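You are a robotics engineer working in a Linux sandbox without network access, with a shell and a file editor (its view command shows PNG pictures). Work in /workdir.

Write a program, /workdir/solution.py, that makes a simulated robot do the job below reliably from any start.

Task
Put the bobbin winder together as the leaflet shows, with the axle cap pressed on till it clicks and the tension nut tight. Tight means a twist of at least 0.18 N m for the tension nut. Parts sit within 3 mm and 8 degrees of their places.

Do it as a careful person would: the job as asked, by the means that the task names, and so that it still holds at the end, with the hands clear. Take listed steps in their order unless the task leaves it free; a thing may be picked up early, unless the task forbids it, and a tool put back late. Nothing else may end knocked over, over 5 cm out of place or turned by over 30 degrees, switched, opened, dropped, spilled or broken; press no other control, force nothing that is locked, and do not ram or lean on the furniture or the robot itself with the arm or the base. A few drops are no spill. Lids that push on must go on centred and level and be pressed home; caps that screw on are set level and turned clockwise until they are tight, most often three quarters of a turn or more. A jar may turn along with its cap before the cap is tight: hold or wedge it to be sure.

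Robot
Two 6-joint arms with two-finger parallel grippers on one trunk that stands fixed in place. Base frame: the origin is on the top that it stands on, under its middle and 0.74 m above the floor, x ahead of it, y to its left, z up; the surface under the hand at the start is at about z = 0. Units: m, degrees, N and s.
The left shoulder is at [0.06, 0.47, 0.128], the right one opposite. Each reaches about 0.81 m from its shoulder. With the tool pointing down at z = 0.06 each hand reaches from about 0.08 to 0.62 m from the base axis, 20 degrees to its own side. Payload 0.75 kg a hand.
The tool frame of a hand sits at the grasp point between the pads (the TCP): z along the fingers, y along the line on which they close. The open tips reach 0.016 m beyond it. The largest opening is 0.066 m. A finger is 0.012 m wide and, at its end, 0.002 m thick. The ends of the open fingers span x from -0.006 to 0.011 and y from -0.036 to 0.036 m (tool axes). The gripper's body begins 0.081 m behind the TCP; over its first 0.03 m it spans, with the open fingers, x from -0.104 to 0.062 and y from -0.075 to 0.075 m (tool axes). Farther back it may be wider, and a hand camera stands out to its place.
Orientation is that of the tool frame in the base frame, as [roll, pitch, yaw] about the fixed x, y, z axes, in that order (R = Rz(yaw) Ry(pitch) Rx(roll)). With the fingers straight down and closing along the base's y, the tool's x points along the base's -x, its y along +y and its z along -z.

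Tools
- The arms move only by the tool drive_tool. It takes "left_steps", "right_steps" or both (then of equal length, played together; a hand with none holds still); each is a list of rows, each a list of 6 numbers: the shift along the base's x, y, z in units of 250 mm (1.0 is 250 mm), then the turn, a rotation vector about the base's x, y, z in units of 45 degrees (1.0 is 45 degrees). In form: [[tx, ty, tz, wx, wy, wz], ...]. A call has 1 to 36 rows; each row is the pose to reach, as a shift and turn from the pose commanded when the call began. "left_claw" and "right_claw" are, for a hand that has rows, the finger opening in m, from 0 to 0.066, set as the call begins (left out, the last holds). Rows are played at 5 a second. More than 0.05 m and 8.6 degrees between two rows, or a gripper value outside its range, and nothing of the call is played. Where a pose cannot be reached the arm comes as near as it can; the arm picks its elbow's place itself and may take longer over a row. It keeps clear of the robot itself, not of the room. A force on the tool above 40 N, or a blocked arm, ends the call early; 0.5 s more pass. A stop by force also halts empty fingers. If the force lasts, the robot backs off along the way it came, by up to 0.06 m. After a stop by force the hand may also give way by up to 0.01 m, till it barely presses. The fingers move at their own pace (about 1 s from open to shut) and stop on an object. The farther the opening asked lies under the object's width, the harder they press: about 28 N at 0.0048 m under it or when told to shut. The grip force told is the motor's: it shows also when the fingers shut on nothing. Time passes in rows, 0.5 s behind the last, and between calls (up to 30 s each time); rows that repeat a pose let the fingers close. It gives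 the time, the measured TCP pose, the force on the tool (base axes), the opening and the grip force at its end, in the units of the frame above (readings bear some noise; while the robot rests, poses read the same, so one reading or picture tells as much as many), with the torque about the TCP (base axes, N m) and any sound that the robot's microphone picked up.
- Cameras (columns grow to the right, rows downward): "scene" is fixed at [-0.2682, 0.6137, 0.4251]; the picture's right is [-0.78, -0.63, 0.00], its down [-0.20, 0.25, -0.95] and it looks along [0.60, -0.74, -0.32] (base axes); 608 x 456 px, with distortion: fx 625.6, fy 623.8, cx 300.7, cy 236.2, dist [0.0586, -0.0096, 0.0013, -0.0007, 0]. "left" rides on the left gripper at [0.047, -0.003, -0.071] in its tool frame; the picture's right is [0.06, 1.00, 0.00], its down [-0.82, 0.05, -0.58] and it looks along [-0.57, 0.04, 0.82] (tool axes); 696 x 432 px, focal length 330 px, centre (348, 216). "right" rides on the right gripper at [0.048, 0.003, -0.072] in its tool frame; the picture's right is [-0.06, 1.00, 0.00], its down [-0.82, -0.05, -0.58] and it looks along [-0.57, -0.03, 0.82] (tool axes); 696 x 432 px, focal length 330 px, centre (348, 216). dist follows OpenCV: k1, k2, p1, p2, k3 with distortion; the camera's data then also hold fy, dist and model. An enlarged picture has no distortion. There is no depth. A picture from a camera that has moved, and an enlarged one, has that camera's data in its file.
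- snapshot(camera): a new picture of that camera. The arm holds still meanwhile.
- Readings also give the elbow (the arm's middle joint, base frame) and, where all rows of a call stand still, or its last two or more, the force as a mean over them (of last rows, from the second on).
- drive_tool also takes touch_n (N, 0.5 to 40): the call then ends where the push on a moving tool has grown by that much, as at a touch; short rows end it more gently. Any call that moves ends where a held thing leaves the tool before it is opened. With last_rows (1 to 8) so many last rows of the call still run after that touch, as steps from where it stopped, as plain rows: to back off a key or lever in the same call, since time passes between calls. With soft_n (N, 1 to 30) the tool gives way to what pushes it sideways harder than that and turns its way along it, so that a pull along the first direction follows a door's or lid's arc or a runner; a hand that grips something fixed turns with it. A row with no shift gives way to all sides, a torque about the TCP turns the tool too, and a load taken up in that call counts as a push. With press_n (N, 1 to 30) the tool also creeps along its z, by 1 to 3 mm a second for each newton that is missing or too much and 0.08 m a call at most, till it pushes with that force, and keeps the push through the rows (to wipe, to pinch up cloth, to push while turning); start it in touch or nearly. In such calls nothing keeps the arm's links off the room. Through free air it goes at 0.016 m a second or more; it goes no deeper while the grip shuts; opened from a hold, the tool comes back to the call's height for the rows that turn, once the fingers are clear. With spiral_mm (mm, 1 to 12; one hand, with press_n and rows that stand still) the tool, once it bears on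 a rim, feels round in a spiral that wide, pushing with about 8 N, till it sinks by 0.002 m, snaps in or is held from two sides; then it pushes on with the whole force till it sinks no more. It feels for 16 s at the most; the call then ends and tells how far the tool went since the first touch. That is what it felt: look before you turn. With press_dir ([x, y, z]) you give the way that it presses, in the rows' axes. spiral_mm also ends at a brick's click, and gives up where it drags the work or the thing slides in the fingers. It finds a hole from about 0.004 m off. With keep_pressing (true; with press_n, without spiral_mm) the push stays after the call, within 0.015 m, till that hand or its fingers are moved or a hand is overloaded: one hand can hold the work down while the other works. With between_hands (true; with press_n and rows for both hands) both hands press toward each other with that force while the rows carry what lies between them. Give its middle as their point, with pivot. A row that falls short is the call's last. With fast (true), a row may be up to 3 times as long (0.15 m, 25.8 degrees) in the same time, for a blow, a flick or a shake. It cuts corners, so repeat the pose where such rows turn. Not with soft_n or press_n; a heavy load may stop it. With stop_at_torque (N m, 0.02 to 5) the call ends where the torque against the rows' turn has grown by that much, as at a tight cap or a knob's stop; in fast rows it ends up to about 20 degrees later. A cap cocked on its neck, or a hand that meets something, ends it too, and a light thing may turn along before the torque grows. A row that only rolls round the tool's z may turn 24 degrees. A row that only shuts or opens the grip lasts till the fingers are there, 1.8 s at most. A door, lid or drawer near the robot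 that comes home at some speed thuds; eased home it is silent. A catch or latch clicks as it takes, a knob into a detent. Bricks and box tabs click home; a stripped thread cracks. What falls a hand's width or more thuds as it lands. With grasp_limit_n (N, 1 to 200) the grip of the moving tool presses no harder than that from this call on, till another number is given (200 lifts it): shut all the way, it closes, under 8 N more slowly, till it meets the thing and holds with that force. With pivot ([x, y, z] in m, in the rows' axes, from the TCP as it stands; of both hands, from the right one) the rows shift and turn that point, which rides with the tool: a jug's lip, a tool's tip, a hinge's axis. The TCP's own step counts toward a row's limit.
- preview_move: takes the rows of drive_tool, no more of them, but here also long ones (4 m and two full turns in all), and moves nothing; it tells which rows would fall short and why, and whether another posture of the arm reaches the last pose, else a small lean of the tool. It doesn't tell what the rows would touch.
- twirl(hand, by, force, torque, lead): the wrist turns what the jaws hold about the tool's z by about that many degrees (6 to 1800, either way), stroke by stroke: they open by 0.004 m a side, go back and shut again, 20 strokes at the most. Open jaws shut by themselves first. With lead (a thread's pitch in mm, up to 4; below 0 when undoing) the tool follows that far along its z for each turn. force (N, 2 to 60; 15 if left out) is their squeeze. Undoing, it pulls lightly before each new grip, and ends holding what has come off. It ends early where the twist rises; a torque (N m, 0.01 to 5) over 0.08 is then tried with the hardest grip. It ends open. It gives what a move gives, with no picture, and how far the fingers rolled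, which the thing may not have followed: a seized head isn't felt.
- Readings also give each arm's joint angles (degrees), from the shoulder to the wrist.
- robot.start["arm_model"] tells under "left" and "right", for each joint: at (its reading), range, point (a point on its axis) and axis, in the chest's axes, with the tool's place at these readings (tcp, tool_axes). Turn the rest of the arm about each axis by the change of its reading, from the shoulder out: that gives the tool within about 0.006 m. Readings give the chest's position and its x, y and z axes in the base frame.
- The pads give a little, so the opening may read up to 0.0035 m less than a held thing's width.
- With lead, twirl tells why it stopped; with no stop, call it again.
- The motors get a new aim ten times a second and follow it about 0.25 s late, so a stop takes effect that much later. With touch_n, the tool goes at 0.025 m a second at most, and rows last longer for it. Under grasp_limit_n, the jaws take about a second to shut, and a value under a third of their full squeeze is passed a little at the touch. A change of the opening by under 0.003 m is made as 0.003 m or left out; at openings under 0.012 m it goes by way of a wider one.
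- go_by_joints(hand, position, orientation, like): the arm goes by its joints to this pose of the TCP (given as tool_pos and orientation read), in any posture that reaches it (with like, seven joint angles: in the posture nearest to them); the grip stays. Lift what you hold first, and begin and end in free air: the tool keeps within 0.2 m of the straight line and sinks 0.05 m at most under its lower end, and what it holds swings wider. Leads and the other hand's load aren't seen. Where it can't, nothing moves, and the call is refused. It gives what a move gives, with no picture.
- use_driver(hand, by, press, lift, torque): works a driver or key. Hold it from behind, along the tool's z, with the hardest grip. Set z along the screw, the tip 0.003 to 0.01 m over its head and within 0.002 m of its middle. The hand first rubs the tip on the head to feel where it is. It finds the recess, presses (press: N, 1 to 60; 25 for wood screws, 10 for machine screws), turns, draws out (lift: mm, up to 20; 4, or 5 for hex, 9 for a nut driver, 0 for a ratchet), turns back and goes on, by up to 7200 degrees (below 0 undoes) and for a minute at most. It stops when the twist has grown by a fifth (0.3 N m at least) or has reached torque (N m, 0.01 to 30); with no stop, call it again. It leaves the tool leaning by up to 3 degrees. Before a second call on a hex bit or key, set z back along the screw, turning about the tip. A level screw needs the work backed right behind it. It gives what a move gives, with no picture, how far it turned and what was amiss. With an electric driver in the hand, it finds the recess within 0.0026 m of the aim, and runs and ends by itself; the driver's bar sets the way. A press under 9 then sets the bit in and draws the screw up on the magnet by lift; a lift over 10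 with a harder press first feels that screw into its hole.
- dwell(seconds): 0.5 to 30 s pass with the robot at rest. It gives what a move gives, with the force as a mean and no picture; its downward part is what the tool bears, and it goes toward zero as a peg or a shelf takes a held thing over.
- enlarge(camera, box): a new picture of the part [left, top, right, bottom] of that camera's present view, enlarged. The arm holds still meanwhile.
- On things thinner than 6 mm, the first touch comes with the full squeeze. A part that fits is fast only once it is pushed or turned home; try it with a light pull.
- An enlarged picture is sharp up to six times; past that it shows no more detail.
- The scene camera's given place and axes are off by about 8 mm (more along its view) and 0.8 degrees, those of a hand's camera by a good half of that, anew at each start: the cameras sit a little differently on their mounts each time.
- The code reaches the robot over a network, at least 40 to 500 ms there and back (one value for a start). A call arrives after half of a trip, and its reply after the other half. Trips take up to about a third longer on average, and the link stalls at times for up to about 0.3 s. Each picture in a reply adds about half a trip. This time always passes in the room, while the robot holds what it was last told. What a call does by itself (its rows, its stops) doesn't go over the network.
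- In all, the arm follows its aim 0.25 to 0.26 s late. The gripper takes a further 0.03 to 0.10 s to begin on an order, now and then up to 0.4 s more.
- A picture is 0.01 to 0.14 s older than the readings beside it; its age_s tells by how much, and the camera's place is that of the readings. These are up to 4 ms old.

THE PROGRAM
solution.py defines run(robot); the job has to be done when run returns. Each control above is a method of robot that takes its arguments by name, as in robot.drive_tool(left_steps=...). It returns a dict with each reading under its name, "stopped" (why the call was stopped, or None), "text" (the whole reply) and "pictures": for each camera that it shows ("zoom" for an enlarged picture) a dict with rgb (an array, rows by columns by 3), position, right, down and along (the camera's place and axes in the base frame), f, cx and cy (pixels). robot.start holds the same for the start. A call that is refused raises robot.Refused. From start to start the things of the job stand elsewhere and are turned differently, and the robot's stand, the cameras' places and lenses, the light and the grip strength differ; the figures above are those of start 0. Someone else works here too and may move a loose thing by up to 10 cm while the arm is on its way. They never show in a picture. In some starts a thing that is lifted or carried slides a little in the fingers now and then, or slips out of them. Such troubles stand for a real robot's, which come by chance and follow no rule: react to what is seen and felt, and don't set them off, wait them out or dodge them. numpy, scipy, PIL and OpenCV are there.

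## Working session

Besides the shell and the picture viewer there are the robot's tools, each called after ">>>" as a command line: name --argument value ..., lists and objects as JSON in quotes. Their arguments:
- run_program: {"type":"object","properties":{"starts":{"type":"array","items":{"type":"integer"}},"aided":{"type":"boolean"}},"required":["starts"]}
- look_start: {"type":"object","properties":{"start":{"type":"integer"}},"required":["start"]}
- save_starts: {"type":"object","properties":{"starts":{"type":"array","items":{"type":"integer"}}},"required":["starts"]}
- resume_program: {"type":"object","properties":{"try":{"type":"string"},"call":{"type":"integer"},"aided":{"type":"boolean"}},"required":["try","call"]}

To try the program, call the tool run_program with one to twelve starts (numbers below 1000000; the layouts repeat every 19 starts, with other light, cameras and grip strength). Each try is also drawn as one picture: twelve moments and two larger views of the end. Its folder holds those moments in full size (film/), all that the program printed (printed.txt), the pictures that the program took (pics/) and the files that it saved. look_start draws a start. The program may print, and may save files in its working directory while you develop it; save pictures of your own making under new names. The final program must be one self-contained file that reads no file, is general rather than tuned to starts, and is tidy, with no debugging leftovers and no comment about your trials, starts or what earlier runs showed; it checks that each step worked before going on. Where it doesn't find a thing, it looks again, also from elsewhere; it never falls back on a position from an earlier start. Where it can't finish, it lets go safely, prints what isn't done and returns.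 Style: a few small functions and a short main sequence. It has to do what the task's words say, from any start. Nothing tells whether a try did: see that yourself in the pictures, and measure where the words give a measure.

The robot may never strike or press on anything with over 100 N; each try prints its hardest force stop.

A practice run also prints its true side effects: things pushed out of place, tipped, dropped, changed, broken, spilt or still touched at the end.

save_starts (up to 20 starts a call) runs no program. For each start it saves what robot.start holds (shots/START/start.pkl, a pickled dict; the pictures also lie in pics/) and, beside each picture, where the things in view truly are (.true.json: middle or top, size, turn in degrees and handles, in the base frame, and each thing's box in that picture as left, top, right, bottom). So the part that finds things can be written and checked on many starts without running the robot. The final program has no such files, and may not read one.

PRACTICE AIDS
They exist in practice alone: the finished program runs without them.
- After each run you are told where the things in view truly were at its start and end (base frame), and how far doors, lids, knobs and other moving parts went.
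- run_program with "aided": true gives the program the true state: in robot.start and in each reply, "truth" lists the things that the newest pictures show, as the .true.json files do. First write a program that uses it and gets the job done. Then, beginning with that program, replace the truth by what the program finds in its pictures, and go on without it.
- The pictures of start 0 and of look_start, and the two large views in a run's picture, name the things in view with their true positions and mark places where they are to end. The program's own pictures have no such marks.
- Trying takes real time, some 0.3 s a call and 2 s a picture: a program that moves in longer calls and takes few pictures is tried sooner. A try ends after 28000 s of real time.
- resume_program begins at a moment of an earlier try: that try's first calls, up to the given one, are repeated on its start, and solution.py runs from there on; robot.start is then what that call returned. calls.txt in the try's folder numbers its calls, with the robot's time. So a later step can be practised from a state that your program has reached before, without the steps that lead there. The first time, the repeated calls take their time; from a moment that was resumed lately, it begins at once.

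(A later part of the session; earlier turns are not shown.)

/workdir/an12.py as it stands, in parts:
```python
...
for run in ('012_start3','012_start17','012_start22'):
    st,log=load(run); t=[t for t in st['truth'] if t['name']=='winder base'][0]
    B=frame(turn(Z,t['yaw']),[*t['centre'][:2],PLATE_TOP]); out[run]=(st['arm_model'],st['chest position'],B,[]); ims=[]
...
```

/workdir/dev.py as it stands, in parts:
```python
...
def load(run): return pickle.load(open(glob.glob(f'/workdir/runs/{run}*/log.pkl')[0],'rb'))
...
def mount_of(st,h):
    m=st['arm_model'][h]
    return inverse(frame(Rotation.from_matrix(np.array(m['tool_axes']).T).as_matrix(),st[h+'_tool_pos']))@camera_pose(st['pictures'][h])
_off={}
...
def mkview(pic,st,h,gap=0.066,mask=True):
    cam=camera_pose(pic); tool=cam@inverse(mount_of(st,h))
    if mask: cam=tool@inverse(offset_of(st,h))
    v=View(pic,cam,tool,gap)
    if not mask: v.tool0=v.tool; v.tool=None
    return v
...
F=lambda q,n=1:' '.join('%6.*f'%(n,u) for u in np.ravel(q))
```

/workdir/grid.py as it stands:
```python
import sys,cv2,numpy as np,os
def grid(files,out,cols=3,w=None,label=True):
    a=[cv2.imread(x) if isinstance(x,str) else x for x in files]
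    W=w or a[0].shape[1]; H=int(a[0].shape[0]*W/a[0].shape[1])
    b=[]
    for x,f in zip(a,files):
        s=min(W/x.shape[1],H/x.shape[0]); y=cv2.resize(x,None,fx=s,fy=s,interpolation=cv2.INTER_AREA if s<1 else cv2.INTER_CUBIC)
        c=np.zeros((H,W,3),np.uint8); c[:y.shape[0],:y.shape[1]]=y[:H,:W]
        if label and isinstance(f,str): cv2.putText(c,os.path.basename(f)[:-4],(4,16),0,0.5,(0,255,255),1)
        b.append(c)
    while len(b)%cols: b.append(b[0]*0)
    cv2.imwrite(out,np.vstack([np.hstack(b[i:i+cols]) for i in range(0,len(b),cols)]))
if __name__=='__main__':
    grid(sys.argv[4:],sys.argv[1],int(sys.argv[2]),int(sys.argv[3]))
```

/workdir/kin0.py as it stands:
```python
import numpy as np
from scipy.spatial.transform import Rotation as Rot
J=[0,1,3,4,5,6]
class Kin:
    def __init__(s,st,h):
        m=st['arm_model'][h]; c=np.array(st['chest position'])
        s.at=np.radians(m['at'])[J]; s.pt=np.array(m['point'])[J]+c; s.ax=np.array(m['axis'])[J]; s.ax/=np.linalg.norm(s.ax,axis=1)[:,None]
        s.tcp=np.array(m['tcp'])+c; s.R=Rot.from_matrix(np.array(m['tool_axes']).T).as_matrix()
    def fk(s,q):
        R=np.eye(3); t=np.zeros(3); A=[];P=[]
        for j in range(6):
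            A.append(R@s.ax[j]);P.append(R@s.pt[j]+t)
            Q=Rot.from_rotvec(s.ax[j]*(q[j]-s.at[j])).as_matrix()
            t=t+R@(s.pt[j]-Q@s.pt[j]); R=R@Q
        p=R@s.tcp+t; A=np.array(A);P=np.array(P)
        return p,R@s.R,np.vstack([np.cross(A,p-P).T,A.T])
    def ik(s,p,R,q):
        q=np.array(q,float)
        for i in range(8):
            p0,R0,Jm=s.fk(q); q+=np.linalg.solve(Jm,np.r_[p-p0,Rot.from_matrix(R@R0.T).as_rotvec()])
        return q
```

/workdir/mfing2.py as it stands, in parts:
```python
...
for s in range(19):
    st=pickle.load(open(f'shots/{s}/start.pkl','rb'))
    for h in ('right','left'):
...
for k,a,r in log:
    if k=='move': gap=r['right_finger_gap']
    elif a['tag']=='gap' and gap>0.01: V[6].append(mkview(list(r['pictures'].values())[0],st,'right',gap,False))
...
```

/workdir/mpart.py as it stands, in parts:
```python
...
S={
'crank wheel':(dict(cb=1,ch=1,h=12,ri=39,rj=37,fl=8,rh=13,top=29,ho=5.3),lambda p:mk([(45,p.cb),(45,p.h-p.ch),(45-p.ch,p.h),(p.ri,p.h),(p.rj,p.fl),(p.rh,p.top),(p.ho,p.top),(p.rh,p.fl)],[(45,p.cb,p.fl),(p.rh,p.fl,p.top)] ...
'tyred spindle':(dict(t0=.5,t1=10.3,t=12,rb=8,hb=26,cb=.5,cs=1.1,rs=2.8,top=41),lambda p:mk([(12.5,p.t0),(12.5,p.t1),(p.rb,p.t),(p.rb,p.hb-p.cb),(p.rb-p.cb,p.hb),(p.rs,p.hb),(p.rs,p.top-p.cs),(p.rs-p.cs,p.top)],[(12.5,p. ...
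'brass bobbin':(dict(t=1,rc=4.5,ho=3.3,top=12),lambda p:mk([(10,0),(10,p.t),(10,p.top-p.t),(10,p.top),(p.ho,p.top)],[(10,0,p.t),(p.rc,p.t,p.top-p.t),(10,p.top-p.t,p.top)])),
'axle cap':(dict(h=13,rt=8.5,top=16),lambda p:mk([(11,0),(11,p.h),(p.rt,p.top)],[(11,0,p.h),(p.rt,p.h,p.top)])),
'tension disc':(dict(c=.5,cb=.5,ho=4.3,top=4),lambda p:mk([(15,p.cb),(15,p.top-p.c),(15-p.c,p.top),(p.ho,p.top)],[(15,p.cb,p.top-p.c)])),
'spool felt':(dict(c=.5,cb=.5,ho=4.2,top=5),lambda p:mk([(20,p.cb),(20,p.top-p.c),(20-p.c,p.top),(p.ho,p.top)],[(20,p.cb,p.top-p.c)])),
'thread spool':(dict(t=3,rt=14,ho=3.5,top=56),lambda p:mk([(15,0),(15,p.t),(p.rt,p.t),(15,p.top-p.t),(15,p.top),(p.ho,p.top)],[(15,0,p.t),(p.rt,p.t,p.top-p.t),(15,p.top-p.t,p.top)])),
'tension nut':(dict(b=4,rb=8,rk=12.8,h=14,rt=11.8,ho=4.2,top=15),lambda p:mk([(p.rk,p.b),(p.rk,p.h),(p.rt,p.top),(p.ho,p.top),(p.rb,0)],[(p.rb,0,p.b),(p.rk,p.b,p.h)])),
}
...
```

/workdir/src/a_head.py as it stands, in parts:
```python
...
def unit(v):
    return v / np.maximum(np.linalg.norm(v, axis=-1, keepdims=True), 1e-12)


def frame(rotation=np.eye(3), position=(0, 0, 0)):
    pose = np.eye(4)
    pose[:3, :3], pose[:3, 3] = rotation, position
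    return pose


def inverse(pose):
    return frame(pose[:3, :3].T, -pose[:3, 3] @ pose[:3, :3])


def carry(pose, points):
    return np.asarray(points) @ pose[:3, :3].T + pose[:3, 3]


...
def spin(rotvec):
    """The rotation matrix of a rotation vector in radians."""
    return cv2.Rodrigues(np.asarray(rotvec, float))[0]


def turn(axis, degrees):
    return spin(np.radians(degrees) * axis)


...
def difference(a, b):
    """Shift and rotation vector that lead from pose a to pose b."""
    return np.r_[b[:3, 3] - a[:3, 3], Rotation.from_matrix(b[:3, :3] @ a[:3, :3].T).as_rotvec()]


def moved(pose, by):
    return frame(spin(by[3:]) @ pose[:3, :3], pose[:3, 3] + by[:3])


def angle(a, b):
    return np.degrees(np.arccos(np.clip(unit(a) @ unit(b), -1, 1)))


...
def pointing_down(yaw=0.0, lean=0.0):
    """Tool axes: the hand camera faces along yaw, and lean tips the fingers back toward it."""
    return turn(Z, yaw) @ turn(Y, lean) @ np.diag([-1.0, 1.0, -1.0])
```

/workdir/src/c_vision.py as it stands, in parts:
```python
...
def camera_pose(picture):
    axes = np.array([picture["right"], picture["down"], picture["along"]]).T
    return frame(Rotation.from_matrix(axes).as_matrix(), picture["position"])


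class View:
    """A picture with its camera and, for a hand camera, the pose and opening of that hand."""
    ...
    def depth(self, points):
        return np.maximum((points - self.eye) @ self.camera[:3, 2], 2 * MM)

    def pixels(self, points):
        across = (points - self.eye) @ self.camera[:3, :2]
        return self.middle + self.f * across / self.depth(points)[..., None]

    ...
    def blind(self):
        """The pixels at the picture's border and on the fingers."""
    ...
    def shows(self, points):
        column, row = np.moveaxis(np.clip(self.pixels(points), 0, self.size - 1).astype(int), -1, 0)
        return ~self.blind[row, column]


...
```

View /workdir/v/a.png

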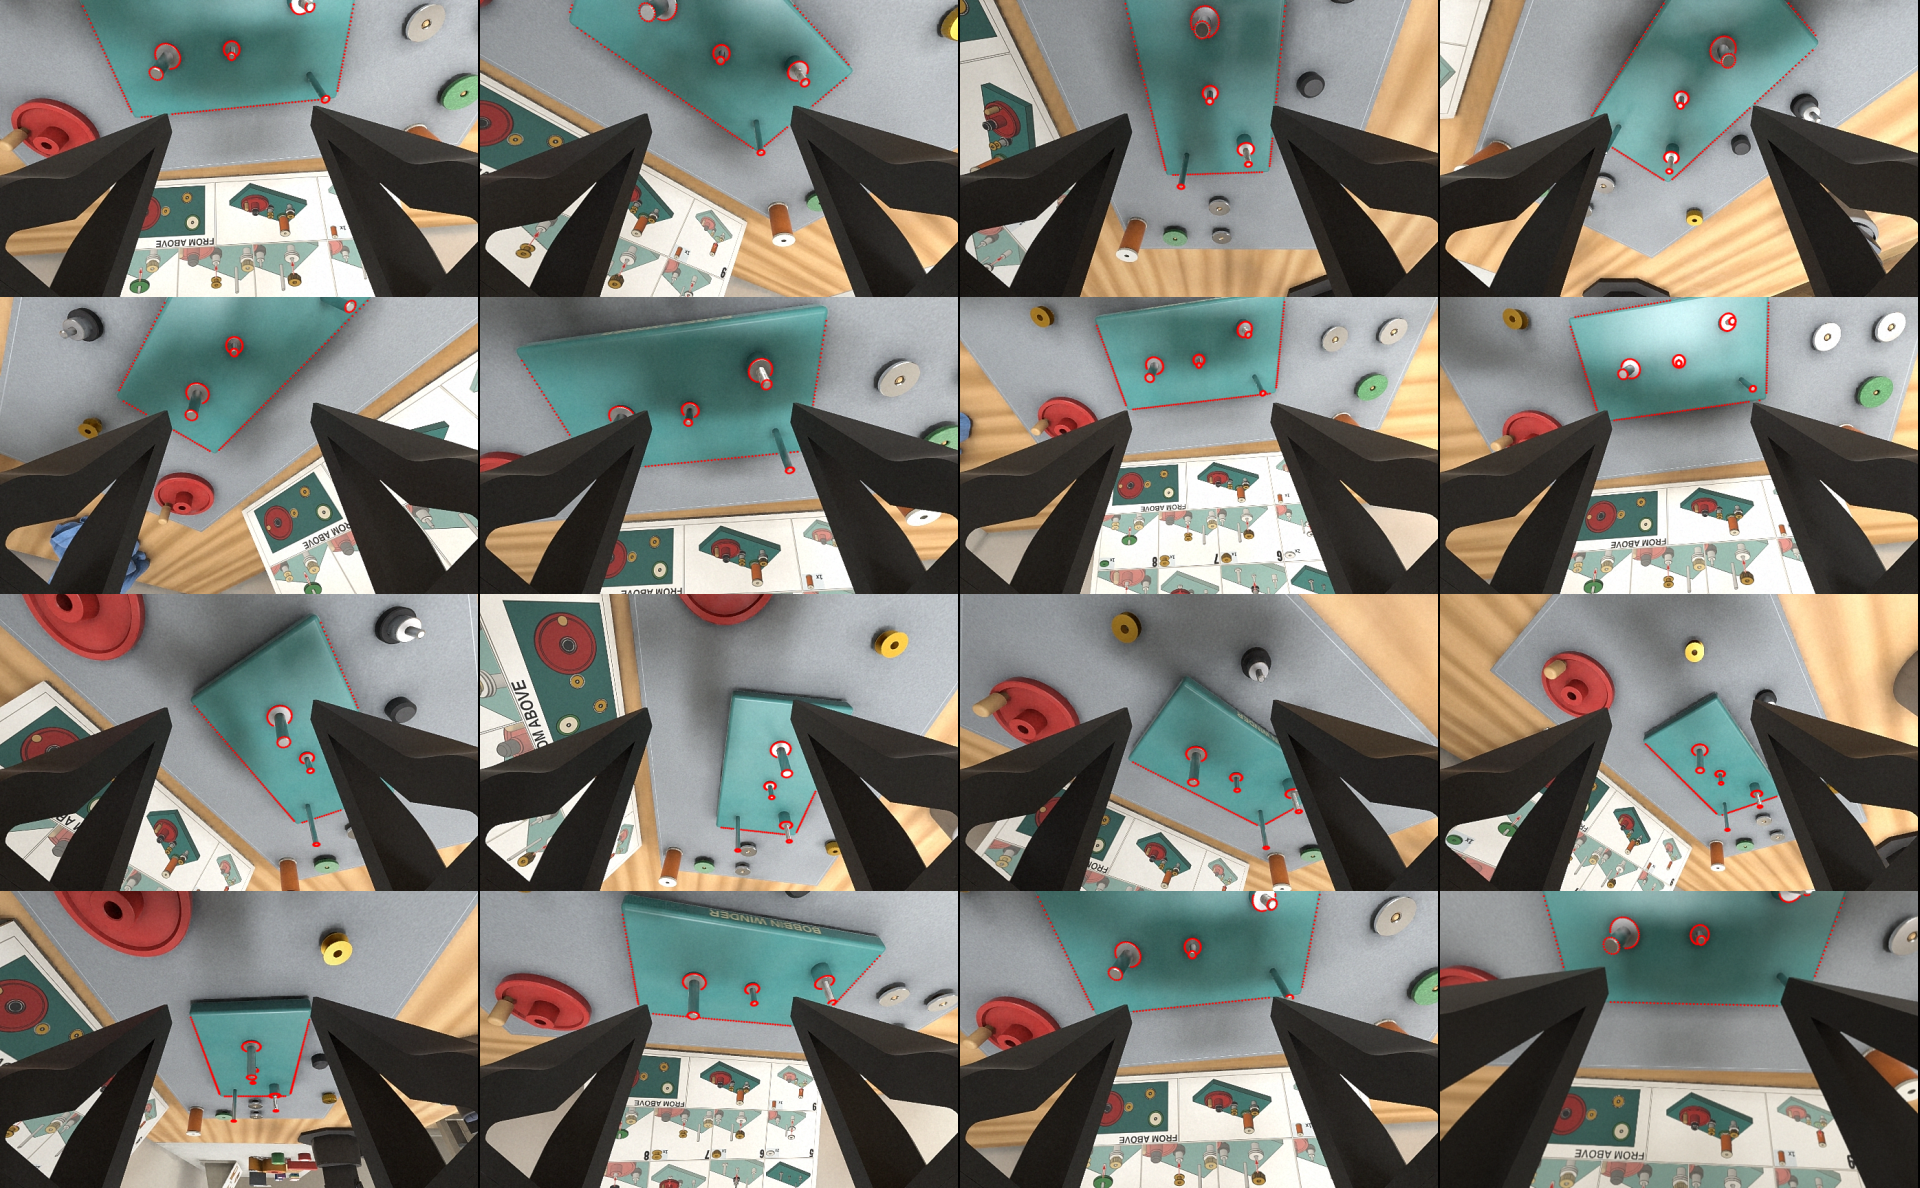

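```bash
cd /workdir; cat > an12b.py <<'E'
from dev import *
from kin0 import Kin
D=pickle.load(open('X12.pkl','rb'))
for mode in ('off','off+mount','off+mount+sag'):
  print(mode)
  for run,(am,ch,B,obs) in D.items():
    for h in ('right','left'):
        K=Kin({'arm_model':am,'chest position':ch},h); O=[o for o in obs if o[0]==h]
        def model(x,q,tool):
            p,R,J=K.fk(q)
            dq=x[:6].copy()
            if 'sag' in mode:
                tq=-J[2]; dq[1]+=x[12]*(tq[1]+0); dq[2]+=x[13]*tq[2]; dq[3]+=x[14]*tq[3]
            p2,R2,_=K.fk(q+dq); T=frame(R2,p2)@inverse(frame(R,p))@tool
            return T@frame(spin(x[9:12]),x[6:9]) if 'mount' in mode else T
        def res(x,raw=False):
            Bx=moved(B,np.r_[x[15:17],0,0,0,x[17]])
            r=np.array([difference(model(x,q,tool),Bx@inverse(f[0])@tool) for _,q,tool,f in O])
            if raw: return r
            return np.r_[(r/np.r_[[.0005]*3,[.004]*3]).ravel(),x[:6]/.05,x[6:9]/.001,x[9:12]/.01,x[12:15]/.1,x[15:17]/.0005,x[17]/.006]
        s=least_squares(res,np.zeros(18),x_scale=.01); r=res(s.x,True)
        print(run[4:].ljust(8),h[0],F(np.degrees(s.x[:6])),'|',F(s.x[6:9]*1e3),F(np.degrees(s.x[9:12])),'|',F(np.degrees(s.x[12:15])),'| rms',F(r.std(0)[:3]*1e3,2),F(np.degrees(r.std(0)[3:]),2))
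E
python3 an12b.py
```

```text
off
start3   r    2.2    0.0    0.1   -3.9   -2.4    4.2 |   -0.0    0.0    0.0   -0.0    0.0    0.0 |    0.0   -0.0    0.0 | rms   0.52   0.91   0.98   0.17   0.18   0.16
start3   l    0.5    0.1    0.5    0.3   -2.0   -1.8 |    0.0    0.0    0.0    0.0   -0.0    0.0 |   -0.0   -0.0   -0.0 | rms   0.53   0.76   0.42   0.28   0.23   0.17
start17  r   -0.4    0.1    0.1   -0.1    1.1    0.6 |   -0.0   -0.0    0.0   -0.0    0.0   -0.0 |    0.0   -0.0   -0.0 | rms   0.79   0.66   1.24   0.20   0.18   0.17
start17  l    0.7    1.1   -0.7   -3.2    2.1    0.6 |   -0.0   -0.0   -0.0   -0.0   -0.0    0.0 |   -0.0   -0.0   -0.0 | rms   0.58   1.16   5.70   0.96   0.46   0.09
start22  r    2.3   -0.0    0.1   -4.0   -2.4    4.3 |   -0.0    0.0    0.0    0.0    0.0   -0.0 |   -0.0   -0.0   -0.0 | rms   0.54   0.70   0.86   0.20   0.16   0.14
start22  l    0.5    0.0    0.6    0.2   -2.0   -1.8 |    0.0    0.0   -0.0   -0.0   -0.0    0.0 |   -0.0   -0.0   -0.0 | rms   0.36   0.68   0.47   0.15   0.45   0.13
off+mount
start3   r    2.2   -0.1   -0.1   -3.9   -2.2    4.1 |    0.0    0.6    2.2    0.1    0.1    0.2 |    0.0   -0.0    0.0 | rms   0.65   0.68   0.88   0.18   0.10   0.16
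start3   l    0.5    0.0    0.3    0.2   -1.8   -1.9 |    0.4    0.6    1.3    0.1   -0.1    0.1 |    0.0   -0.0   -0.0 | rms   0.45   0.52   0.46   0.24   0.26   0.16
start17  r   -0.4    0.0   -0.0   -0.1    1.3    0.6 |   -0.1    0.1    1.6   -0.0    0.1    0.1 |   -0.0    0.0   -0.0 | rms   0.68   0.60   1.19   0.24   0.14   0.17
start17  l    0.7    0.9   -0.7   -3.0    2.0    0.4 |    0.3    0.7    1.2   -0.3    0.0   -0.0 |   -0.0    0.0   -0.0 | rms   0.56   1.15   5.69   0.96   0.42   0.10
start22  r    2.2   -0.1   -0.0   -3.9   -2.3    4.2 |    0.0    0.1    1.2    0.1   -0.1    0.2 |    0.0   -0.0    0.0 | rms   0.63   0.60   0.85   0.14   0.14   0.14
start22  l    0.5    0.0    0.4    0.2   -1.8   -1.9 |    0.5    0.3    0.9    0.3    0.2    0.1 |   -0.0    0.0   -0.0 | rms   0.43   0.43   0.47   0.22   0.25   0.16
off+mount+sag
start3   r    2.2    0.4    0.1   -3.9   -2.1    4.0 |    0.0    0.6    2.0    0.1    0.0    0.2 |   -0.9   -1.1    3.1 | rms   0.60   0.55   0.86   0.18   0.13   0.15
start3   l    0.5   -0.5    1.4    0.2   -1.8   -1.9 |    0.3    0.6    1.9    0.1   -0.1    0.1 |    0.7   -3.0    3.3 | rms   0.41   0.61   0.32   0.25   0.23   0.16
start17  r   -0.4    0.7    1.8   -0.1    1.3    0.6 |   -0.1    0.2    1.2   -0.0    0.1    0.0 |   -1.4   -6.3    2.6 | rms   0.69   0.58   0.98   0.18   0.16   0.17
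start17  l    0.7    0.6   -5.7   -2.9    2.3    0.5 |    0.2    0.5    2.4   -0.4    0.2   -0.0 |    1.1   15.0   -1.1 | rms   0.57   1.14   5.56   0.92   0.42   0.11
start22  r    2.2    0.1   -0.2   -3.9   -2.2    4.2 |   -0.0    0.2    1.3    0.1   -0.1    0.2 |   -0.5    0.2    3.1 | rms   0.57   0.53   0.86   0.12   0.15   0.12
start22  l    0.5   -0.8    1.2    0.2   -1.8   -1.9 |    0.4    0.3    1.7    0.3    0.2    0.1 |    1.1   -2.0    3.7 | rms   0.39   0.48   0.32   0.25   0.22   0.16
```

```bash
cd /workdir
cat > t1.py <<'E'
from dev import *
import json
st=pickle.load(open('shots/3/start.pkl','rb'))
for h in ('right','left'):
    m=st['arm_model'][h]
    for k in range(7): print(h,k,m['at'][k],m['range'][k],m['point'][k],m['axis'][k])
    print(m['tcp'],[k for k in m])
for s in range(19):
    T={}
    for c in ('scene','right','left'):
        j=json.load(open(glob.glob(f'shots/{s}/pics/*{c}.true.json')[0]))
        for t in (j if isinstance(j,list) else j.get('things',j)): T[t['name']+(str(round(t['centre'][1],2)) if 'disc' in t['name'] else '')]=t
    b=T['winder base']; B=frame(turn(Z,b['yaw']),b['centre'])
    g=lambda n:F(np.array(T[n]['centre'][:2])*100,0).replace('   ','') if n in T else '   ?   '
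    st=pickle.load(open(f'shots/{s}/start.pkl','rb'))
    print('%2d'%s,'B',g('winder base'),'%4d'%b['yaw'],'pins',' |'.join(F(carry(B,p.foot)[:2]*100,0).replace('   ','') for p in PINS),' cap',g('axle cap'),'spin',g('tyred spindle'),'wh',g('crank wheel'),'nut',g('tension nut'),'sp',g('thread spool'),'bd',g('bobbin winder board'),st['arm_model']['left']['point'][0][:2])
E
python3 t1.py
```

```text
right 0 54.58 [-175.0, 175.0] [0.06, -0.47, -0.048] [0.0, 0.0, 1.0]
right 1 30.64 [-104.0, 70.0] [0.06, -0.47, 0.0] [-0.8149, 0.5796, 0.0]
right 2 0.0 [0.0, 0.0] [0.06, -0.47, 0.0] [0.0, 0.0, 0.0]
right 3 47.19 [2.0, 178.0] [0.1783, -0.3037, 0.2278] [-0.8149, 0.5796, 0.0]
right 4 0.19 [-175.0, 175.0] [0.2916, -0.1443, 0.2699] [0.5666, 0.7966, 0.2108]
right 5 103.51 [-105.0, 126.0] [0.3483, -0.0647, 0.291] [-0.8153, 0.5791, 0.0033]
right 6 53.96 [-175.0, 175.0] [0.3466, -0.0665, 0.1863] [-0.0163, -0.0173, -0.9997]
[0.3451, -0.0681, 0.0913] ['at', 'range', 'point', 'axis', 'slides', 'tcp', 'tool_axes']
left 0 49.79 [-175.0, 175.0] [0.06, 0.47, -0.048] [0.0, 0.0, -1.0]
left 1 6.52 [-104.0, 70.0] [0.06, 0.47, 0.0] [0.7637, 0.6455, 0.0]
left 2 0.0 [0.0, 0.0] [0.06, 0.47, 0.0] [0.0, 0.0, 0.0]
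left 3 70.2 [2.0, 178.0] [0.1202, 0.3988, 0.2913] [0.7637, 0.6455, 0.0]
left 4 0.0 [-175.0, 175.0] [0.2459, 0.2501, 0.3372] [-0.6283, 0.7433, -0.2296]
left 5 104.54 [-105.0, 126.0] [0.3087, 0.1758, 0.3602] [0.7637, 0.6455, 0.0]
left 6 49.55 [-175.0, 175.0] [0.3072, 0.1775, 0.2555] [0.0143, -0.0168, 0.9998]
[0.3059, 0.1791, 0.1605] ['at', 'range', 'point', 'axis', 'slides', 'tcp', 'tool_axes']
 0 B  23  -1  132 pins  203 | 24  -2 | 30  -4 | 26  -9  cap  13 -24 spin  27 -30 wh  36 -22 nut  39  30 sp  402 bd  28  -3 [0.06, 0.47]
 1 B  24  -2  -90 pins  24  -7 | 24  -2 | 214 | 276  cap   4  -9 spin  14  -8 wh  36 -25 nut    ?    sp  35  -8 bd  24  -2 [0.06, 0.47]
 2 B  28 -10 -179 pins  23 -10 | 29 -10 | 34  -7 | 36 -13  cap  11 -35 spin  14  -3 wh  29 -23 nut  11  11 sp  338 bd  24  -2 [0.06, 0.47]
 3 B  29  -2  -90 pins  29  -7 | 29  -2 | 264 | 326  cap  20  -1 spin  18  -9 wh  37 -24 nut  15  12 sp  43  20 bd  29  -2 [0.06, 0.47]
 4 B  243  -90 pins  24  -2 | 243 | 219 | 27  11  cap   7 -30 spin  117 wh  28 -17 nut  19  31 sp  394 bd  243 [0.06, 0.47]
 5 B  30 -11  177 pins  25 -10 | 30 -11 | 36  -8 | 37 -14  cap   9 -22 spin  14 -16 wh  36 -26 nut  23  26 sp  391 bd  29  -7 [0.06, 0.47]
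 6 B  24  -6  -90 pins  24 -11 | 24  -5 | 211 | 272  cap  11 -32 spin  12 -18 wh  28 -27 nut  39  23 sp  37  -1 bd  24  -6 [0.06, 0.47]
 7 B  29  -7  -90 pins  29 -12 | 29  -7 | 26  -1 | 321  cap  18  -9 spin   8 -25 wh  36 -28 nut  45  -5 sp  42  -9 bd  29  -7 [0.06, 0.47]
 8 B  212  180 pins  162 | 222 | 285 | 29  -1  cap   9 -20 spin   9 -27 wh  34 -16 nut  40  27 sp  18  16 bd  243 [0.06, 0.47]
 9 B  266   18 pins  318 | 256 | 211 | 177  cap  10 -15 spin   9  -2 wh  34 -19 nut  16  29 sp  31  -9 bd    ?    [0.06, 0.47]
10 B  202  -24 pins  25  -1 | 202 | 141 | 158  cap   8 -22 spin  16 -31 wh  33 -17 nut  18  32 sp  383 bd  24  -2 [0.06, 0.47]
11 B  243  -90 pins  24  -2 | 243 | 219 | 27  11  cap  10 -33 spin   9 -22 wh  34 -19 nut  27  35 sp  36  11 bd  243 [0.06, 0.47]
12 B  314  164 pins  265 | 323 | 385 | 38  -2  cap  10  -5 spin  23 -25 wh  43 -25 nut  29  27 sp  48  11 bd  34  -2 [0.06, 0.47]
13 B  23  -0  179 pins  18  -0 | 24  -0 | 293 | 31  -4  cap   4 -15 spin  15 -19 wh  36 -24 nut  21  10 sp  405 bd  29  -2 [0.06, 0.47]
14 B  424   83 pins  429 | 414 | 44  -2 | 37  -3  cap  25  -2 spin  16 -10 wh  41 -18 nut  24  10 sp  30  14 bd  343 [0.06, 0.47]
15 B  266  168 pins  217 | 266 | 338 | 332  cap  20 -26 spin  14  -9 wh  32 -17 nut  44  30 sp  415 bd  292 [0.06, 0.47]
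16 B  28  -2    4 pins  34  -1 | 28  -2 | 22  -5 | 201  cap  13 -29 spin    ?    wh  30 -21 nut  38  31 sp  17  16 bd  24  -2 [0.06, 0.47]
17 B  29  -7  -90 pins  29 -12 | 29  -7 | 26  -1 | 321  cap  20  -4 spin  20  -8 wh  36 -24 nut  27  22 sp  42  -5 bd  29  -7 [0.06, 0.47]
18 B  293  -90 pins  29  -2 | 293 | 269 | 32  11  cap  11 -10 spin  24 -21 wh  36 -16 nut  14  14 sp  42  16 bd  293 [0.06, 0.47]
```

```bash
cd /workdir; cat > t1.py <<'E'
from dev import *
st,log=load('010'); ims=[]
for k,a,r in log:
    if k=='move': gap=r['right_finger_gap']
    elif a['tag']=='gap':
        v=mkview(list(r['pictures'].values())[0],st,'right',gap); im=v.rgb[...,::-1].copy(); c,_=cv2.findContours(v.blind.astype(np.uint8),cv2.RETR_LIST,1); cv2.drawContours(im,c,-1,(0,0,255),1)
        cv2.putText(im,f'{gap}',(5,20),0,.7,(0,255,255),2); print(gap,v.f); ims.append(im)
ims=[i for i in ims]
sc=[cv2.resize(pickle.load(open(f'shots/{s}/start.pkl','rb'))['pictures']['scene']['rgb'][0:200,100:420,::-1],(696,432),interpolation=cv2.INTER_CUBIC) for s in (0,5)]
grid(ims[0:9:2][:4]+sc,'v/a.png',3,600)
E
python3 t1.py | paste -s
```

```text
0.066 330.1	0.066 660.2	0.045 330.1	0.045 660.2	0.03 330.1	0.03 660.2	0.016 330.1	0.016 660.2	0.0 330.1	0.0 660.2
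```

View /workdir/v/a.png

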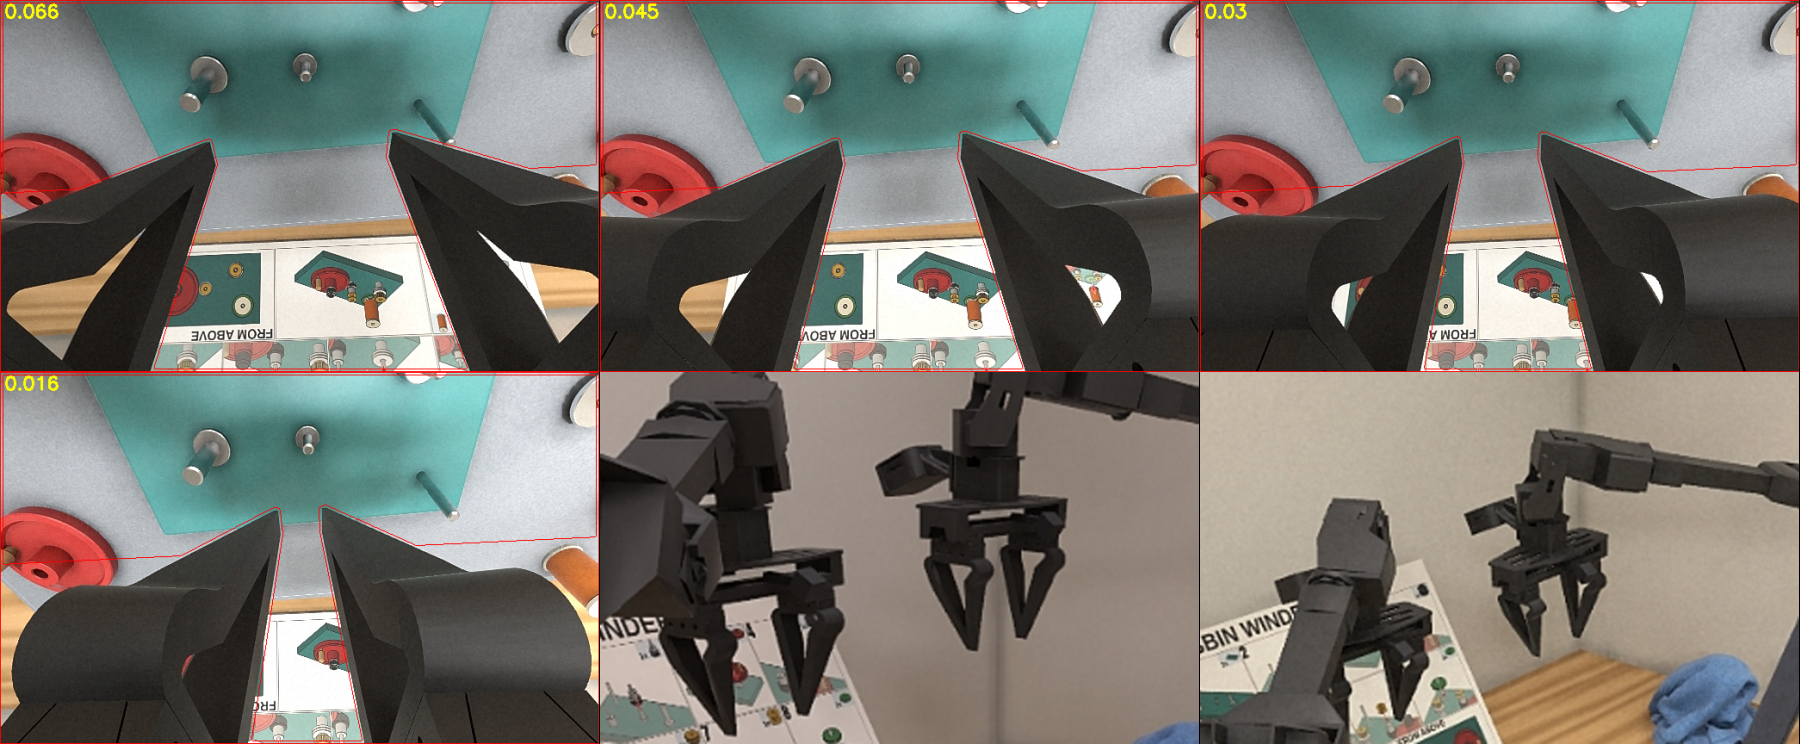

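```bash
cd /workdir; cat > src/b_model.py <<'E'
# ---------------------------------------------------------------- the things of the job

Pin = namedtuple("Pin", "foot radius top collar seat")
Part = namedtuple("Part", "name pin seat height radius rings drums width tips")


def pin_in_mm(x, y, *sizes):
    return Pin(np.array([x, y, 0]) * MM, *np.multiply(sizes, MM))


def part_in_mm(name, pin, seat, rings, drums, width, tips):
    """A turned part. Its frame is in the middle of its underside, which ends at the height seat.

    rings are its edges (radius, height) and drums its solid lengths (radius, bottom, top). The
    fingers take it where it has this width, with their tips that far above its underside.
    """
    rings, drums = np.multiply(rings, MM), np.multiply(drums, MM)
    return Part(name, pin, seat * MM, rings[:, 1].max(), rings[:, 0].max(), rings, drums, width * MM, tips * MM)


# The winder base's frame is in the middle of its plate's top, x toward the axle.
PLATE, PLATE_ROUNDING, PLATE_TOP = np.array([220, 124, 18]) * MM, 3 * MM, 24 * MM
AXLE = pin_in_mm(52, 0, 5, 44.8, 11, 3.9)
STUB = pin_in_mm(-6, 0, 3, 23.6, 7, 3.9)
STUD = pin_in_mm(-62, -32, 3, 42.5, 8, 18)
SPOOL_PIN = pin_in_mm(-78, 32, 3, 52.8, 0, 0)
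SHAFT = pin_in_mm(-6, 0, 2.8, 45, 8, 30)
PINS = (AXLE, STUB, STUD, SPOOL_PIN)

SPINDLE = part_in_mm("tyred spindle", STUB, 4, [(12.5, 1.5), (12.5, 10.5), (8, 12), (8, 25.5), (7.5, 26), (2.8, 26), (2.8, 40), (1.8, 41)],
                     [(12.5, 1.5, 10.5), (8, 12, 25.5), (2.8, 26, 40)], 16, 14)
WHEEL = part_in_mm("crank wheel", AXLE, 4, [(45, 1), (45, 11), (44, 12), (39, 12), (37, 9), (13, 9), (13, 29.3), (5.25, 29.3)],
                   [(45, 1, 9), (13, 9, 29.3)], 26, 14)
CAP = part_in_mm("axle cap", AXLE, 34, [(11, 0), (11, 13), (8, 16)], [(11, 0, 13), (8, 13, 16)], 22, 3)
DISC = part_in_mm("tension disc", STUD, 18, [(15, 0.5), (15, 3.5), (14.5, 4), (4.3, 4)], [(15, 0.5, 3.5)], 30, -1)
UPPER_DISC = DISC._replace(name="second tension disc", seat=DISC.seat + DISC.height)
NUT = part_in_mm("tension nut", STUD, 26, [(12.8, 5), (12.8, 14), (12, 15), (4.1, 15), (8, 0)], [(8, 0, 5), (12.8, 5, 14)], 26, 4)
BOBBIN = part_in_mm("bobbin", SHAFT, 30, [(10, 0), (10, 0.8), (10, 11.2), (10, 12), (3.15, 12)],
                    [(10, 0, 0.8), (4.1, 0.8, 11.2), (10, 11.2, 12)], 20, -1)
FELT = part_in_mm("spool felt", SPOOL_PIN, 0, [(20, 0.5), (20, 4.5), (19.5, 5), (4.6, 5), (3.6, 4)], [(20, 0.5, 4.5)], 40, 0)
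SPOOL = part_in_mm("thread spool", SPOOL_PIN, 5, [(15, 0), (15, 3), (14.25, 3), (15, 53), (15, 56), (3.45, 56)],
                   [(15, 0, 3), (14.25, 3, 53), (15, 53, 56)], 29, 38)
PARTS = (SPINDLE, WHEEL, CAP, DISC, UPPER_DISC, NUT, BOBBIN, FELT, SPOOL)

# A finger in the tool frame, y counted from its inner face: what it covers in a picture, and its
# edges there (from, to, the way out, samples).
TIP = np.array([2.5, 0, 16]) * MM
FINGER_COVER = np.array([(7.3, 0, 16), (7.3, 1.6, 16), (15.3, 19, -24), (15.3, 300, -24), (-28, 300, -55),
                         (-28, 7, -55), (-2.3, 0, 15.5)]) * MM
FINGER_EDGES = (((7.3, 1.6, 16), (11.3, 10.25, -3.8), (0, 1, 1), 16),
                ((-2.3, -0.1, 15.5), (-13, 2.9, -13.8), (0, -1, 0), 18),
                ((7.3, 0.05, 16), (-2.3, -0.1, 15.5), (0, -1, 1), 12),
                ((7.3, 0.05, 16), (7.3, 1.6, 16), (1, 0, 1), 2))


E
cat > src/d_arm.py <<'E'
# ---------------------------------------------------------------- the arms

JOINTS = [0, 1, 3, 4, 5, 6]
PLAY = np.radians([0.25, 0.7, 0.45, 0.15, 0.12, 0.35])  # how far each joint trails its aim
OPEN = 0.066


class Trouble(Exception):
    """A step did not work out."""


def turn_between(axis, a, b):
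    """The turn about the axis, in radians, that brings a nearest to b."""
    return np.arctan2(axis @ np.cross(a, b), a @ b - (a @ axis) * (b @ axis))


class Chain:
    """The kinematics of an arm, from the model that the robot gives."""

    def __init__(self, model, chest):
        self.rest, self.limits = np.radians(model["at"])[JOINTS], np.radians(model["range"])[JOINTS]
        self.points, self.axes = carry(chest, model["point"])[JOINTS], unit(np.array(model["axis"])[JOINTS])
        self.tool = frame(Rotation.from_matrix(np.transpose(model["tool_axes"])).as_matrix(), carry(chest, model["tcp"]))
        self.shoulder, self.elbow, self.wrist = self.points[[1, 2, 4]]
        self.wrist_in_tool = carry(inverse(self.tool), self.wrist)

    def link(self, joints, count):
        """How the link behind so many joints has moved from its rest."""
        motion = np.eye(4)
        for point, axis, change in list(zip(self.points, self.axes, joints - self.rest))[:count]:
            rotation = spin(axis * change)
            motion = motion @ frame(rotation, point - rotation @ point)
        return motion

    def pose(self, joints):
        return self.link(joints, 6) @ self.tool

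    def solve(self, pose):
        """The joint angles for a pose, elbow up and wrist bent down; out of reach, the arm is stretched."""
        axes, upper, fore = self.axes, self.elbow - self.shoulder, self.wrist - self.elbow
        reach, change = carry(pose, self.wrist_in_tool) - self.shoulder, np.zeros(6)
        change[0] = turn_between(axes[0], upper + fore, reach)
        cosine = (reach @ reach - upper @ upper - fore @ fore) / (2 * np.linalg.norm(upper) * np.linalg.norm(fore))
        change[2] = np.arccos(np.clip(cosine, -1, 1)) - turn_between(axes[2], upper, fore)
        change[1] = turn_between(axes[1], upper + spin(axes[2] * change[2]) @ fore, reach @ spin(axes[0] * change[0]))
        hand = self.link(self.rest + change, 3)[:3, :3].T @ pose[:3, :3] @ self.tool[:3, :3].T
        outward = axes[5] * np.sign(axes[5] @ self.tool[:3, 2])
        change[4] = np.radians(angle(fore, hand @ outward)) - turn_between(axes[4], fore, outward)
        change[3] = turn_between(axes[3], spin(axes[4] * change[4]) @ outward, hand @ outward)
        roll = (spin(axes[3] * change[3]) @ spin(axes[4] * change[4])).T @ hand
        change[5] = turn_between(axes[5], axes[4], roll @ axes[4])
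        return (self.rest + change + np.pi) % (2 * np.pi) - np.pi


class Arm:
    """One arm with its hand and camera. Poses are true ones: the readings put right by offsets."""

    def __init__(self, robot, name):
        self.robot, self.name, self.side = robot, name, 1 if name == "left" else -1
        self.chain = Chain(robot.start["arm_model"][name], frame(position=robot.start["chest position"]))
        self.offsets, self.lag = np.zeros(6), np.zeros(6)
        self.note(robot.start)
        self.lens = robot.start["pictures"][name]
        self.told_mount = self.mount = inverse(self.chain.pose(self.joints)) @ camera_pose(self.lens)

    def note(self, reply):
        rotation = Rotation.from_euler("xyz", reply[f"{self.name}_orientation"], degrees=True).as_matrix()
        self.joints = self.chain.solve(frame(rotation, reply[f"{self.name}_tool_pos"]))
        self.gap, self.force = reply[f"{self.name}_finger_gap"], np.array(reply[f"{self.name}_ft_force"])
        return reply

    @property
    def pose(self):
        return self.chain.pose(self.joints + self.offsets)

    def joints_for(self, pose):
        return self.chain.solve(pose) - self.offsets

    def view_of(self, picture):
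        self.joints = self.chain.solve(camera_pose(picture) @ inverse(self.told_mount))
        return View(picture, self.pose @ self.mount, self.pose, self.gap)

    def look(self):
        return self.view_of(self.robot.snapshot(camera=self.name)["pictures"][self.name])

    def look_at(self, point, reach):
        """An enlarged picture of all within reach of the point."""
        wide = View(self.lens, self.pose @ self.mount)
        half = wide.size / 2 * np.clip(2 * reach * wide.f / wide.depth(point) / wide.size[1], 0.2, 1)
        middle = np.clip(wide.pixels(point), half, wide.size - half)
        box = np.r_[middle - half, middle + half].round().astype(int).tolist()
        return self.view_of(self.robot.enlarge(camera=self.name, box=box)["pictures"]["zoom"])

    def drive(self, path, free=True, **options):
        """Plays rows of joint angles, leading each joint by its play. With free, nothing is touched."""
        before, lag, aims = self.joints, self.lag, []
        for last, joints in zip([before, *path], path):
            lag = np.where(abs(joints - last) > np.radians(0.02), np.sign(joints - last) * PLAY, lag)
            aims.append(joints + lag)
        start = self.chain.pose(before + self.lag)
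        rows = [difference(start, self.chain.pose(aim)) / np.repeat([0.25, np.pi / 4], 3) for aim in aims]
        reply = self.note(self.robot.drive_tool(**{f"{self.name}_steps": np.array(rows).tolist()}, **options))
        self.lag = aims[-1] - self.joints
        if free:
            trust = np.exp(-0.5 * (abs(self.joints - before) > np.radians(0.03)) - abs(self.joints - before).max() / 0.1)
            self.lag = lag + trust * (self.lag - lag)
        if reply["stopped"]:
            self.lag = np.zeros(6)
        return reply

    def follow(self, path, **options):
        for start in range(0, len(path), 20):
            stopped = self.drive(path[start:start + 20], **options)["stopped"]
            if stopped:
                raise Trouble(f"the {self.name} arm was stopped: {stopped}")

    def sweep(self, pose):
        """Rows that take each joint straight to its angle for the pose."""
        goal = self.joints_for(pose)
        poses = [self.chain.pose(joints) for joints in np.linspace(self.joints, goal, 9)]
        steps = np.array([difference(a, b) for a, b in zip(poses, poses[1:])])
        count = 8 * max(np.linalg.norm(steps[:, :3], axis=1).max() / 0.032, np.linalg.norm(steps[:, 3:], axis=1).max() / 0.115)
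        return list(np.linspace(self.joints, goal, int(count) + 2)[1:])

    def line(self, pose, step):
        """Rows that take the hand straight to the pose."""
        start = self.pose
        way = difference(start, pose)
        count = int(max(np.linalg.norm(way[:3]) / step, np.linalg.norm(way[3:]) / 0.1)) + 1
        return [self.joints_for(moved(start, way * (k + 1) / count)) for k in range(count)]

    def settle(self, pose, within, tries=6, step=0.015):
        """Goes straight to the pose and corrects till it is within that distance. Tells what is left."""
        for _ in range(tries):
            if np.linalg.norm(difference(self.pose, pose) * np.repeat([1, 0.03], 3)) < within:
                break
            self.follow(self.line(pose, step))
        return np.linalg.norm(difference(self.pose, pose)[:3])

    def set_gap(self, gap):
        """Moves the fingers while the arm holds still."""
        self.note(self.robot.drive_tool(**{f"{self.name}_steps": [[0.0] * 6] * 2, f"{self.name}_claw": float(gap)}))


E
sed -i 's/\[a-c\]_/[a-y]_/' dev.py
cat > t1.py <<'E'
from dev import *
from types import SimpleNamespace as NS
st=pickle.load(open('shots/0/start.pkl','rb')); rng=np.random.default_rng(0)
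A={h:Arm(NS(start=st),h) for h in ('left','right')}
for h,a in A.items():
    print(F(np.degrees(a.joints),2),st[h+'_joint angles'])
    e=[]
    for i in range(200):
        q=np.radians([rng.uniform(0,80),rng.uniform(-20,60),rng.uniform(20,120),rng.uniform(-60,60),rng.uniform(20,120),rng.uniform(-170,170)])
        T=a.chain.pose(q); q2=a.chain.solve(T); e.append(np.r_[np.degrees(q2-q),difference(T,a.chain.pose(q2))[:3]*1e3])
    print(F(np.abs(e).max(0),3), F(np.std(e,0),3))
import timeit; print(timeit.timeit(lambda:a.chain.solve(T),number=200)/200)
E
python3 t1.py
```

```text
 53.96  28.62  46.40   0.11 106.42  53.43 [54.0, 28.7, 0.0, 46.3, 0.1, 106.4, 53.4]
 0.146  0.037  0.070  0.143  0.033  0.022  0.064  0.063  0.071  0.011  0.006  0.013  0.011  0.006  0.006  0.024  0.024  0.026
 50.72  11.35  67.31   0.08 102.58  50.39 [50.7, 11.3, 0.0, 67.4, 0.1, 102.5, 50.4]
180.629  4.896  0.069 188.749 13.853 13.322  0.173  0.198  0.095 17.950  0.361  0.016 18.290  1.097  1.022  0.043  0.058  0.032
0.00018740693999916402
```

```bash
cd /workdir; cat > cover.py <<'E'
from dev import *
from types import SimpleNamespace as NS
import itertools
st=pickle.load(open('shots/0/start.pkl','rb'))
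for h,sd in (('right',-1),):
    a=Arm(NS(start=st),h); v0=View(a.lens,a.pose@a.mount,a.pose,.066); blind=cv2.dilate(v0.blind.astype(np.uint8),np.ones((41,41)))>0
    gx,gy=np.meshgrid(np.arange(0.02,.52,.01),np.arange(-.40,.031,.01)); P=np.c_[gx.ravel(),gy.ravel(),0*gx.ravel()+.015]
    P=P[np.hypot(P[:,0],P[:,1])>.07]
    C=[]
    for x,y,z,yaw,lean in itertools.product(np.arange(.2,.46,.05),np.arange(-.35,-.04,.05),(.22,.27,.32),(-90,0,90,180),(-15,0,15,30)):
        T=frame(pointing_down(yaw,lean),(x,y,z)); q=a.chain.solve(T); d=np.degrees(q)
        el=carry(a.chain.link(q,2),a.chain.elbow)
        if d[0]>72 or d[4]>118 or abs(d[5])>160 or el[1]<-.485 or np.linalg.norm(carry(T,a.chain.wrist_in_tool)-a.chain.shoulder)>.56: continue
        v=View(a.lens,T@a.mount); v.__dict__['blind']=blind
        r=P-v.eye; ok=v.shows(P)&(np.linalg.norm(r,axis=1)<.52)&(-unit(r)[:,2]>np.cos(np.radians(45)))
        C.append(((round(x,2),round(y,2),z,yaw,lean),ok,d))
    M=np.array([c[1] for c in C]); print(len(C))
    rng=np.random.default_rng(0)
    for n in (3,4):
        best=[]
        for t in range(40):
            S=list(rng.integers(len(C),size=n))
            for it in range(3*n):
                k=it%n; rest=M[S[:k]+S[k+1:]].any(0); S[k]=int((M|rest).sum(1).argmax())
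            best.append((M[S].any(0).mean().round(3),tuple(sorted(S))))
        for b,S in sorted(set(best))[::-1][:4]: print(n,b,[tuple(map(float,C[i][0])) for i in S])
E
python3 cover.py
```

```text
1012
3 1.0 [(0.2, -0.25, 0.32, 180.0, -15.0), (0.3, -0.15, 0.32, -90.0, 30.0), (0.35, -0.15, 0.32, 180.0, 30.0)]
3 1.0 [(0.2, -0.25, 0.32, 180.0, -15.0), (0.2, -0.15, 0.32, -90.0, 15.0), (0.4, -0.15, 0.32, -90.0, 30.0)]
3 0.999 [(0.2, -0.25, 0.32, 180.0, -15.0), (0.35, -0.1, 0.32, 180.0, 30.0), (0.4, -0.3, 0.32, 180.0, 0.0)]
3 0.998 [(0.2, -0.25, 0.32, 180.0, -15.0), (0.35, -0.25, 0.32, 180.0, 30.0), (0.35, -0.15, 0.32, -90.0, 30.0)]
4 1.0 [(0.25, -0.2, 0.27, 180.0, 30.0), (0.3, -0.3, 0.32, 180.0, 0.0), (0.3, -0.1, 0.32, 180.0, 30.0), (0.35, -0.25, 0.32, 0.0, -15.0)]
4 1.0 [(0.2, -0.2, 0.27, 180.0, 0.0), (0.3, -0.35, 0.32, 180.0, 0.0), (0.35, -0.25, 0.32, 0.0, -15.0), (0.35, -0.15, 0.32, -90.0, 30.0)]
4 1.0 [(0.2, -0.2, 0.27, 0.0, 15.0), (0.25, -0.15, 0.32, -90.0, 30.0), (0.3, -0.25, 0.32, 180.0, 15.0), (0.35, -0.25, 0.32, 180.0, 30.0)]
4 1.0 [(0.2, -0.25, 0.32, 180.0, -15.0), (0.25, -0.3, 0.32, 90.0, 15.0), (0.25, -0.15, 0.32, -90.0, 30.0), (0.45, -0.1, 0.22, -90.0, 30.0)]
```

```bash
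cd /workdir; cat > cover2.py <<'E'
exec(open('cover.py').read().split("    C=[]")[0])
def cov(S):
    tot=np.zeros(len(P),int)
    for x,y,z,yaw,lean in S:
        T=frame(pointing_down(yaw,lean),(x,y,z)); q=a.chain.solve(T); d=np.degrees(q); el=carry(a.chain.link(q,2),a.chain.elbow)
        v=View(a.lens,T@a.mount); v.__dict__['blind']=blind
        r=P-v.eye; ok=v.shows(P)&(np.linalg.norm(r,axis=1)<.55)&(-unit(r)[:,2]>np.cos(np.radians(48))); tot+=ok
        print('  ',(x,y,z,yaw,lean),F(d,0),'el',round(el[1],3),'wr',round(np.linalg.norm(carry(T,a.chain.wrist_in_tool)-a.chain.shoulder),3),'y',F([P[ok,1].min(),P[ok,1].max()],2),'x',F([P[ok,0].min(),P[ok,0].max()],2))
    print((tot>0).mean(),(tot>1).mean())
cov([(.28,-.04,.30,-90,35),(.28,-.12,.31,-90,22),(.28,-.22,.31,-90,12)])
cov([(.27,-.06,.28,-90,35),(.27,-.13,.30,-90,20),(.27,-.24,.30,-90,15)])
cov([(.21,-.2,.26,180,-10),(.30,-.2,.28,180,15),(.36,-.2,.28,180,30)])
cov([(.22,-.2,.24,0,10),(.30,-.2,.26,0,0),(.38,-.2,.28,0,-5)])
cov([(.36,-.36,.28,0,0),(.34,-.36,.26,-30,0),(.32,-.33,.25,0,0)])
E
python3 cover2.py
```

```text
   (0.28, -0.04, 0.3, -90, 35)     55      5     76     21     70    143 el -0.398 wr 0.51 y  -0.26   0.03 x   0.10   0.51
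   (0.28, -0.12, 0.31, -90, 22)     51      0     77     14     86    142 el -0.423 wr 0.509 y  -0.40   0.02 x   0.02   0.51
   (0.28, -0.22, 0.31, -90, 12)     43     -9     85      9     95    135 el -0.462 wr 0.484 y  -0.40  -0.13 x   0.02   0.51
0.819953596287703 0.4654292343387471
   (0.27, -0.06, 0.28, -90, 35)     55      1     86     22     65    140 el -0.419 wr 0.481 y  -0.27   0.03 x   0.07   0.51
   (0.27, -0.13, 0.3, -90, 20)     52     -2     81     12     85    143 el -0.431 wr 0.497 y  -0.40   0.00 x   0.02   0.51
   (0.27, -0.24, 0.3, -90, 15)     40    -15     93     11     92    132 el -0.482 wr 0.457 y  -0.40  -0.14 x   0.02   0.51
0.8157772621809745 0.4194895591647332
   (0.21, -0.2, 0.26, 180, -10)     56     -6     91      8    100   -123 el -0.447 wr 0.464 y  -0.40   0.03 x   0.02   0.20
   (0.3, -0.2, 0.28, 180, 15)     55     -5     87    -12     89   -126 el -0.444 wr 0.477 y  -0.40   0.03 x   0.02   0.40
   (0.36, -0.2, 0.28, 180, 30)     53     -4     90    -24     76   -124 el -0.441 wr 0.467 y  -0.40   0.03 x   0.12   0.51
0.8733178654292343 0.3911832946635731
   (0.22, -0.2, 0.24, 0, 10)     54     -5     94      8     97     55 el -0.443 wr 0.454 y  -0.40   0.03 x   0.15   0.51
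   (0.3, -0.2, 0.26, 0, 0)     48      1     83      0     96     48 el -0.423 wr 0.491 y  -0.40   0.03 x   0.27   0.51
   (0.38, -0.2, 0.28, 0, -5)     42     10     67     -3     99     41 el -0.395 wr 0.536 y  -0.40   0.03 x   0.38   0.51
0.6663573085846868 0.25197215777262183
   (0.36, -0.36, 0.28, 0, 0)     20     -7     88      0     99     20 el -0.462 wr 0.475 y  -0.40  -0.02 x   0.34   0.51
   (0.34, -0.36, 0.26, -30, 0)     21    -11     96      0     95     51 el -0.469 wr 0.448 y  -0.40  -0.13 x   0.29   0.51
   (0.32, -0.33, 0.25, 0, 0)     28    -12     99      0     93     28 el -0.472 wr 0.437 y  -0.40  -0.02 x   0.30   0.51
0.34849187935034803 0.19675174013921112
```

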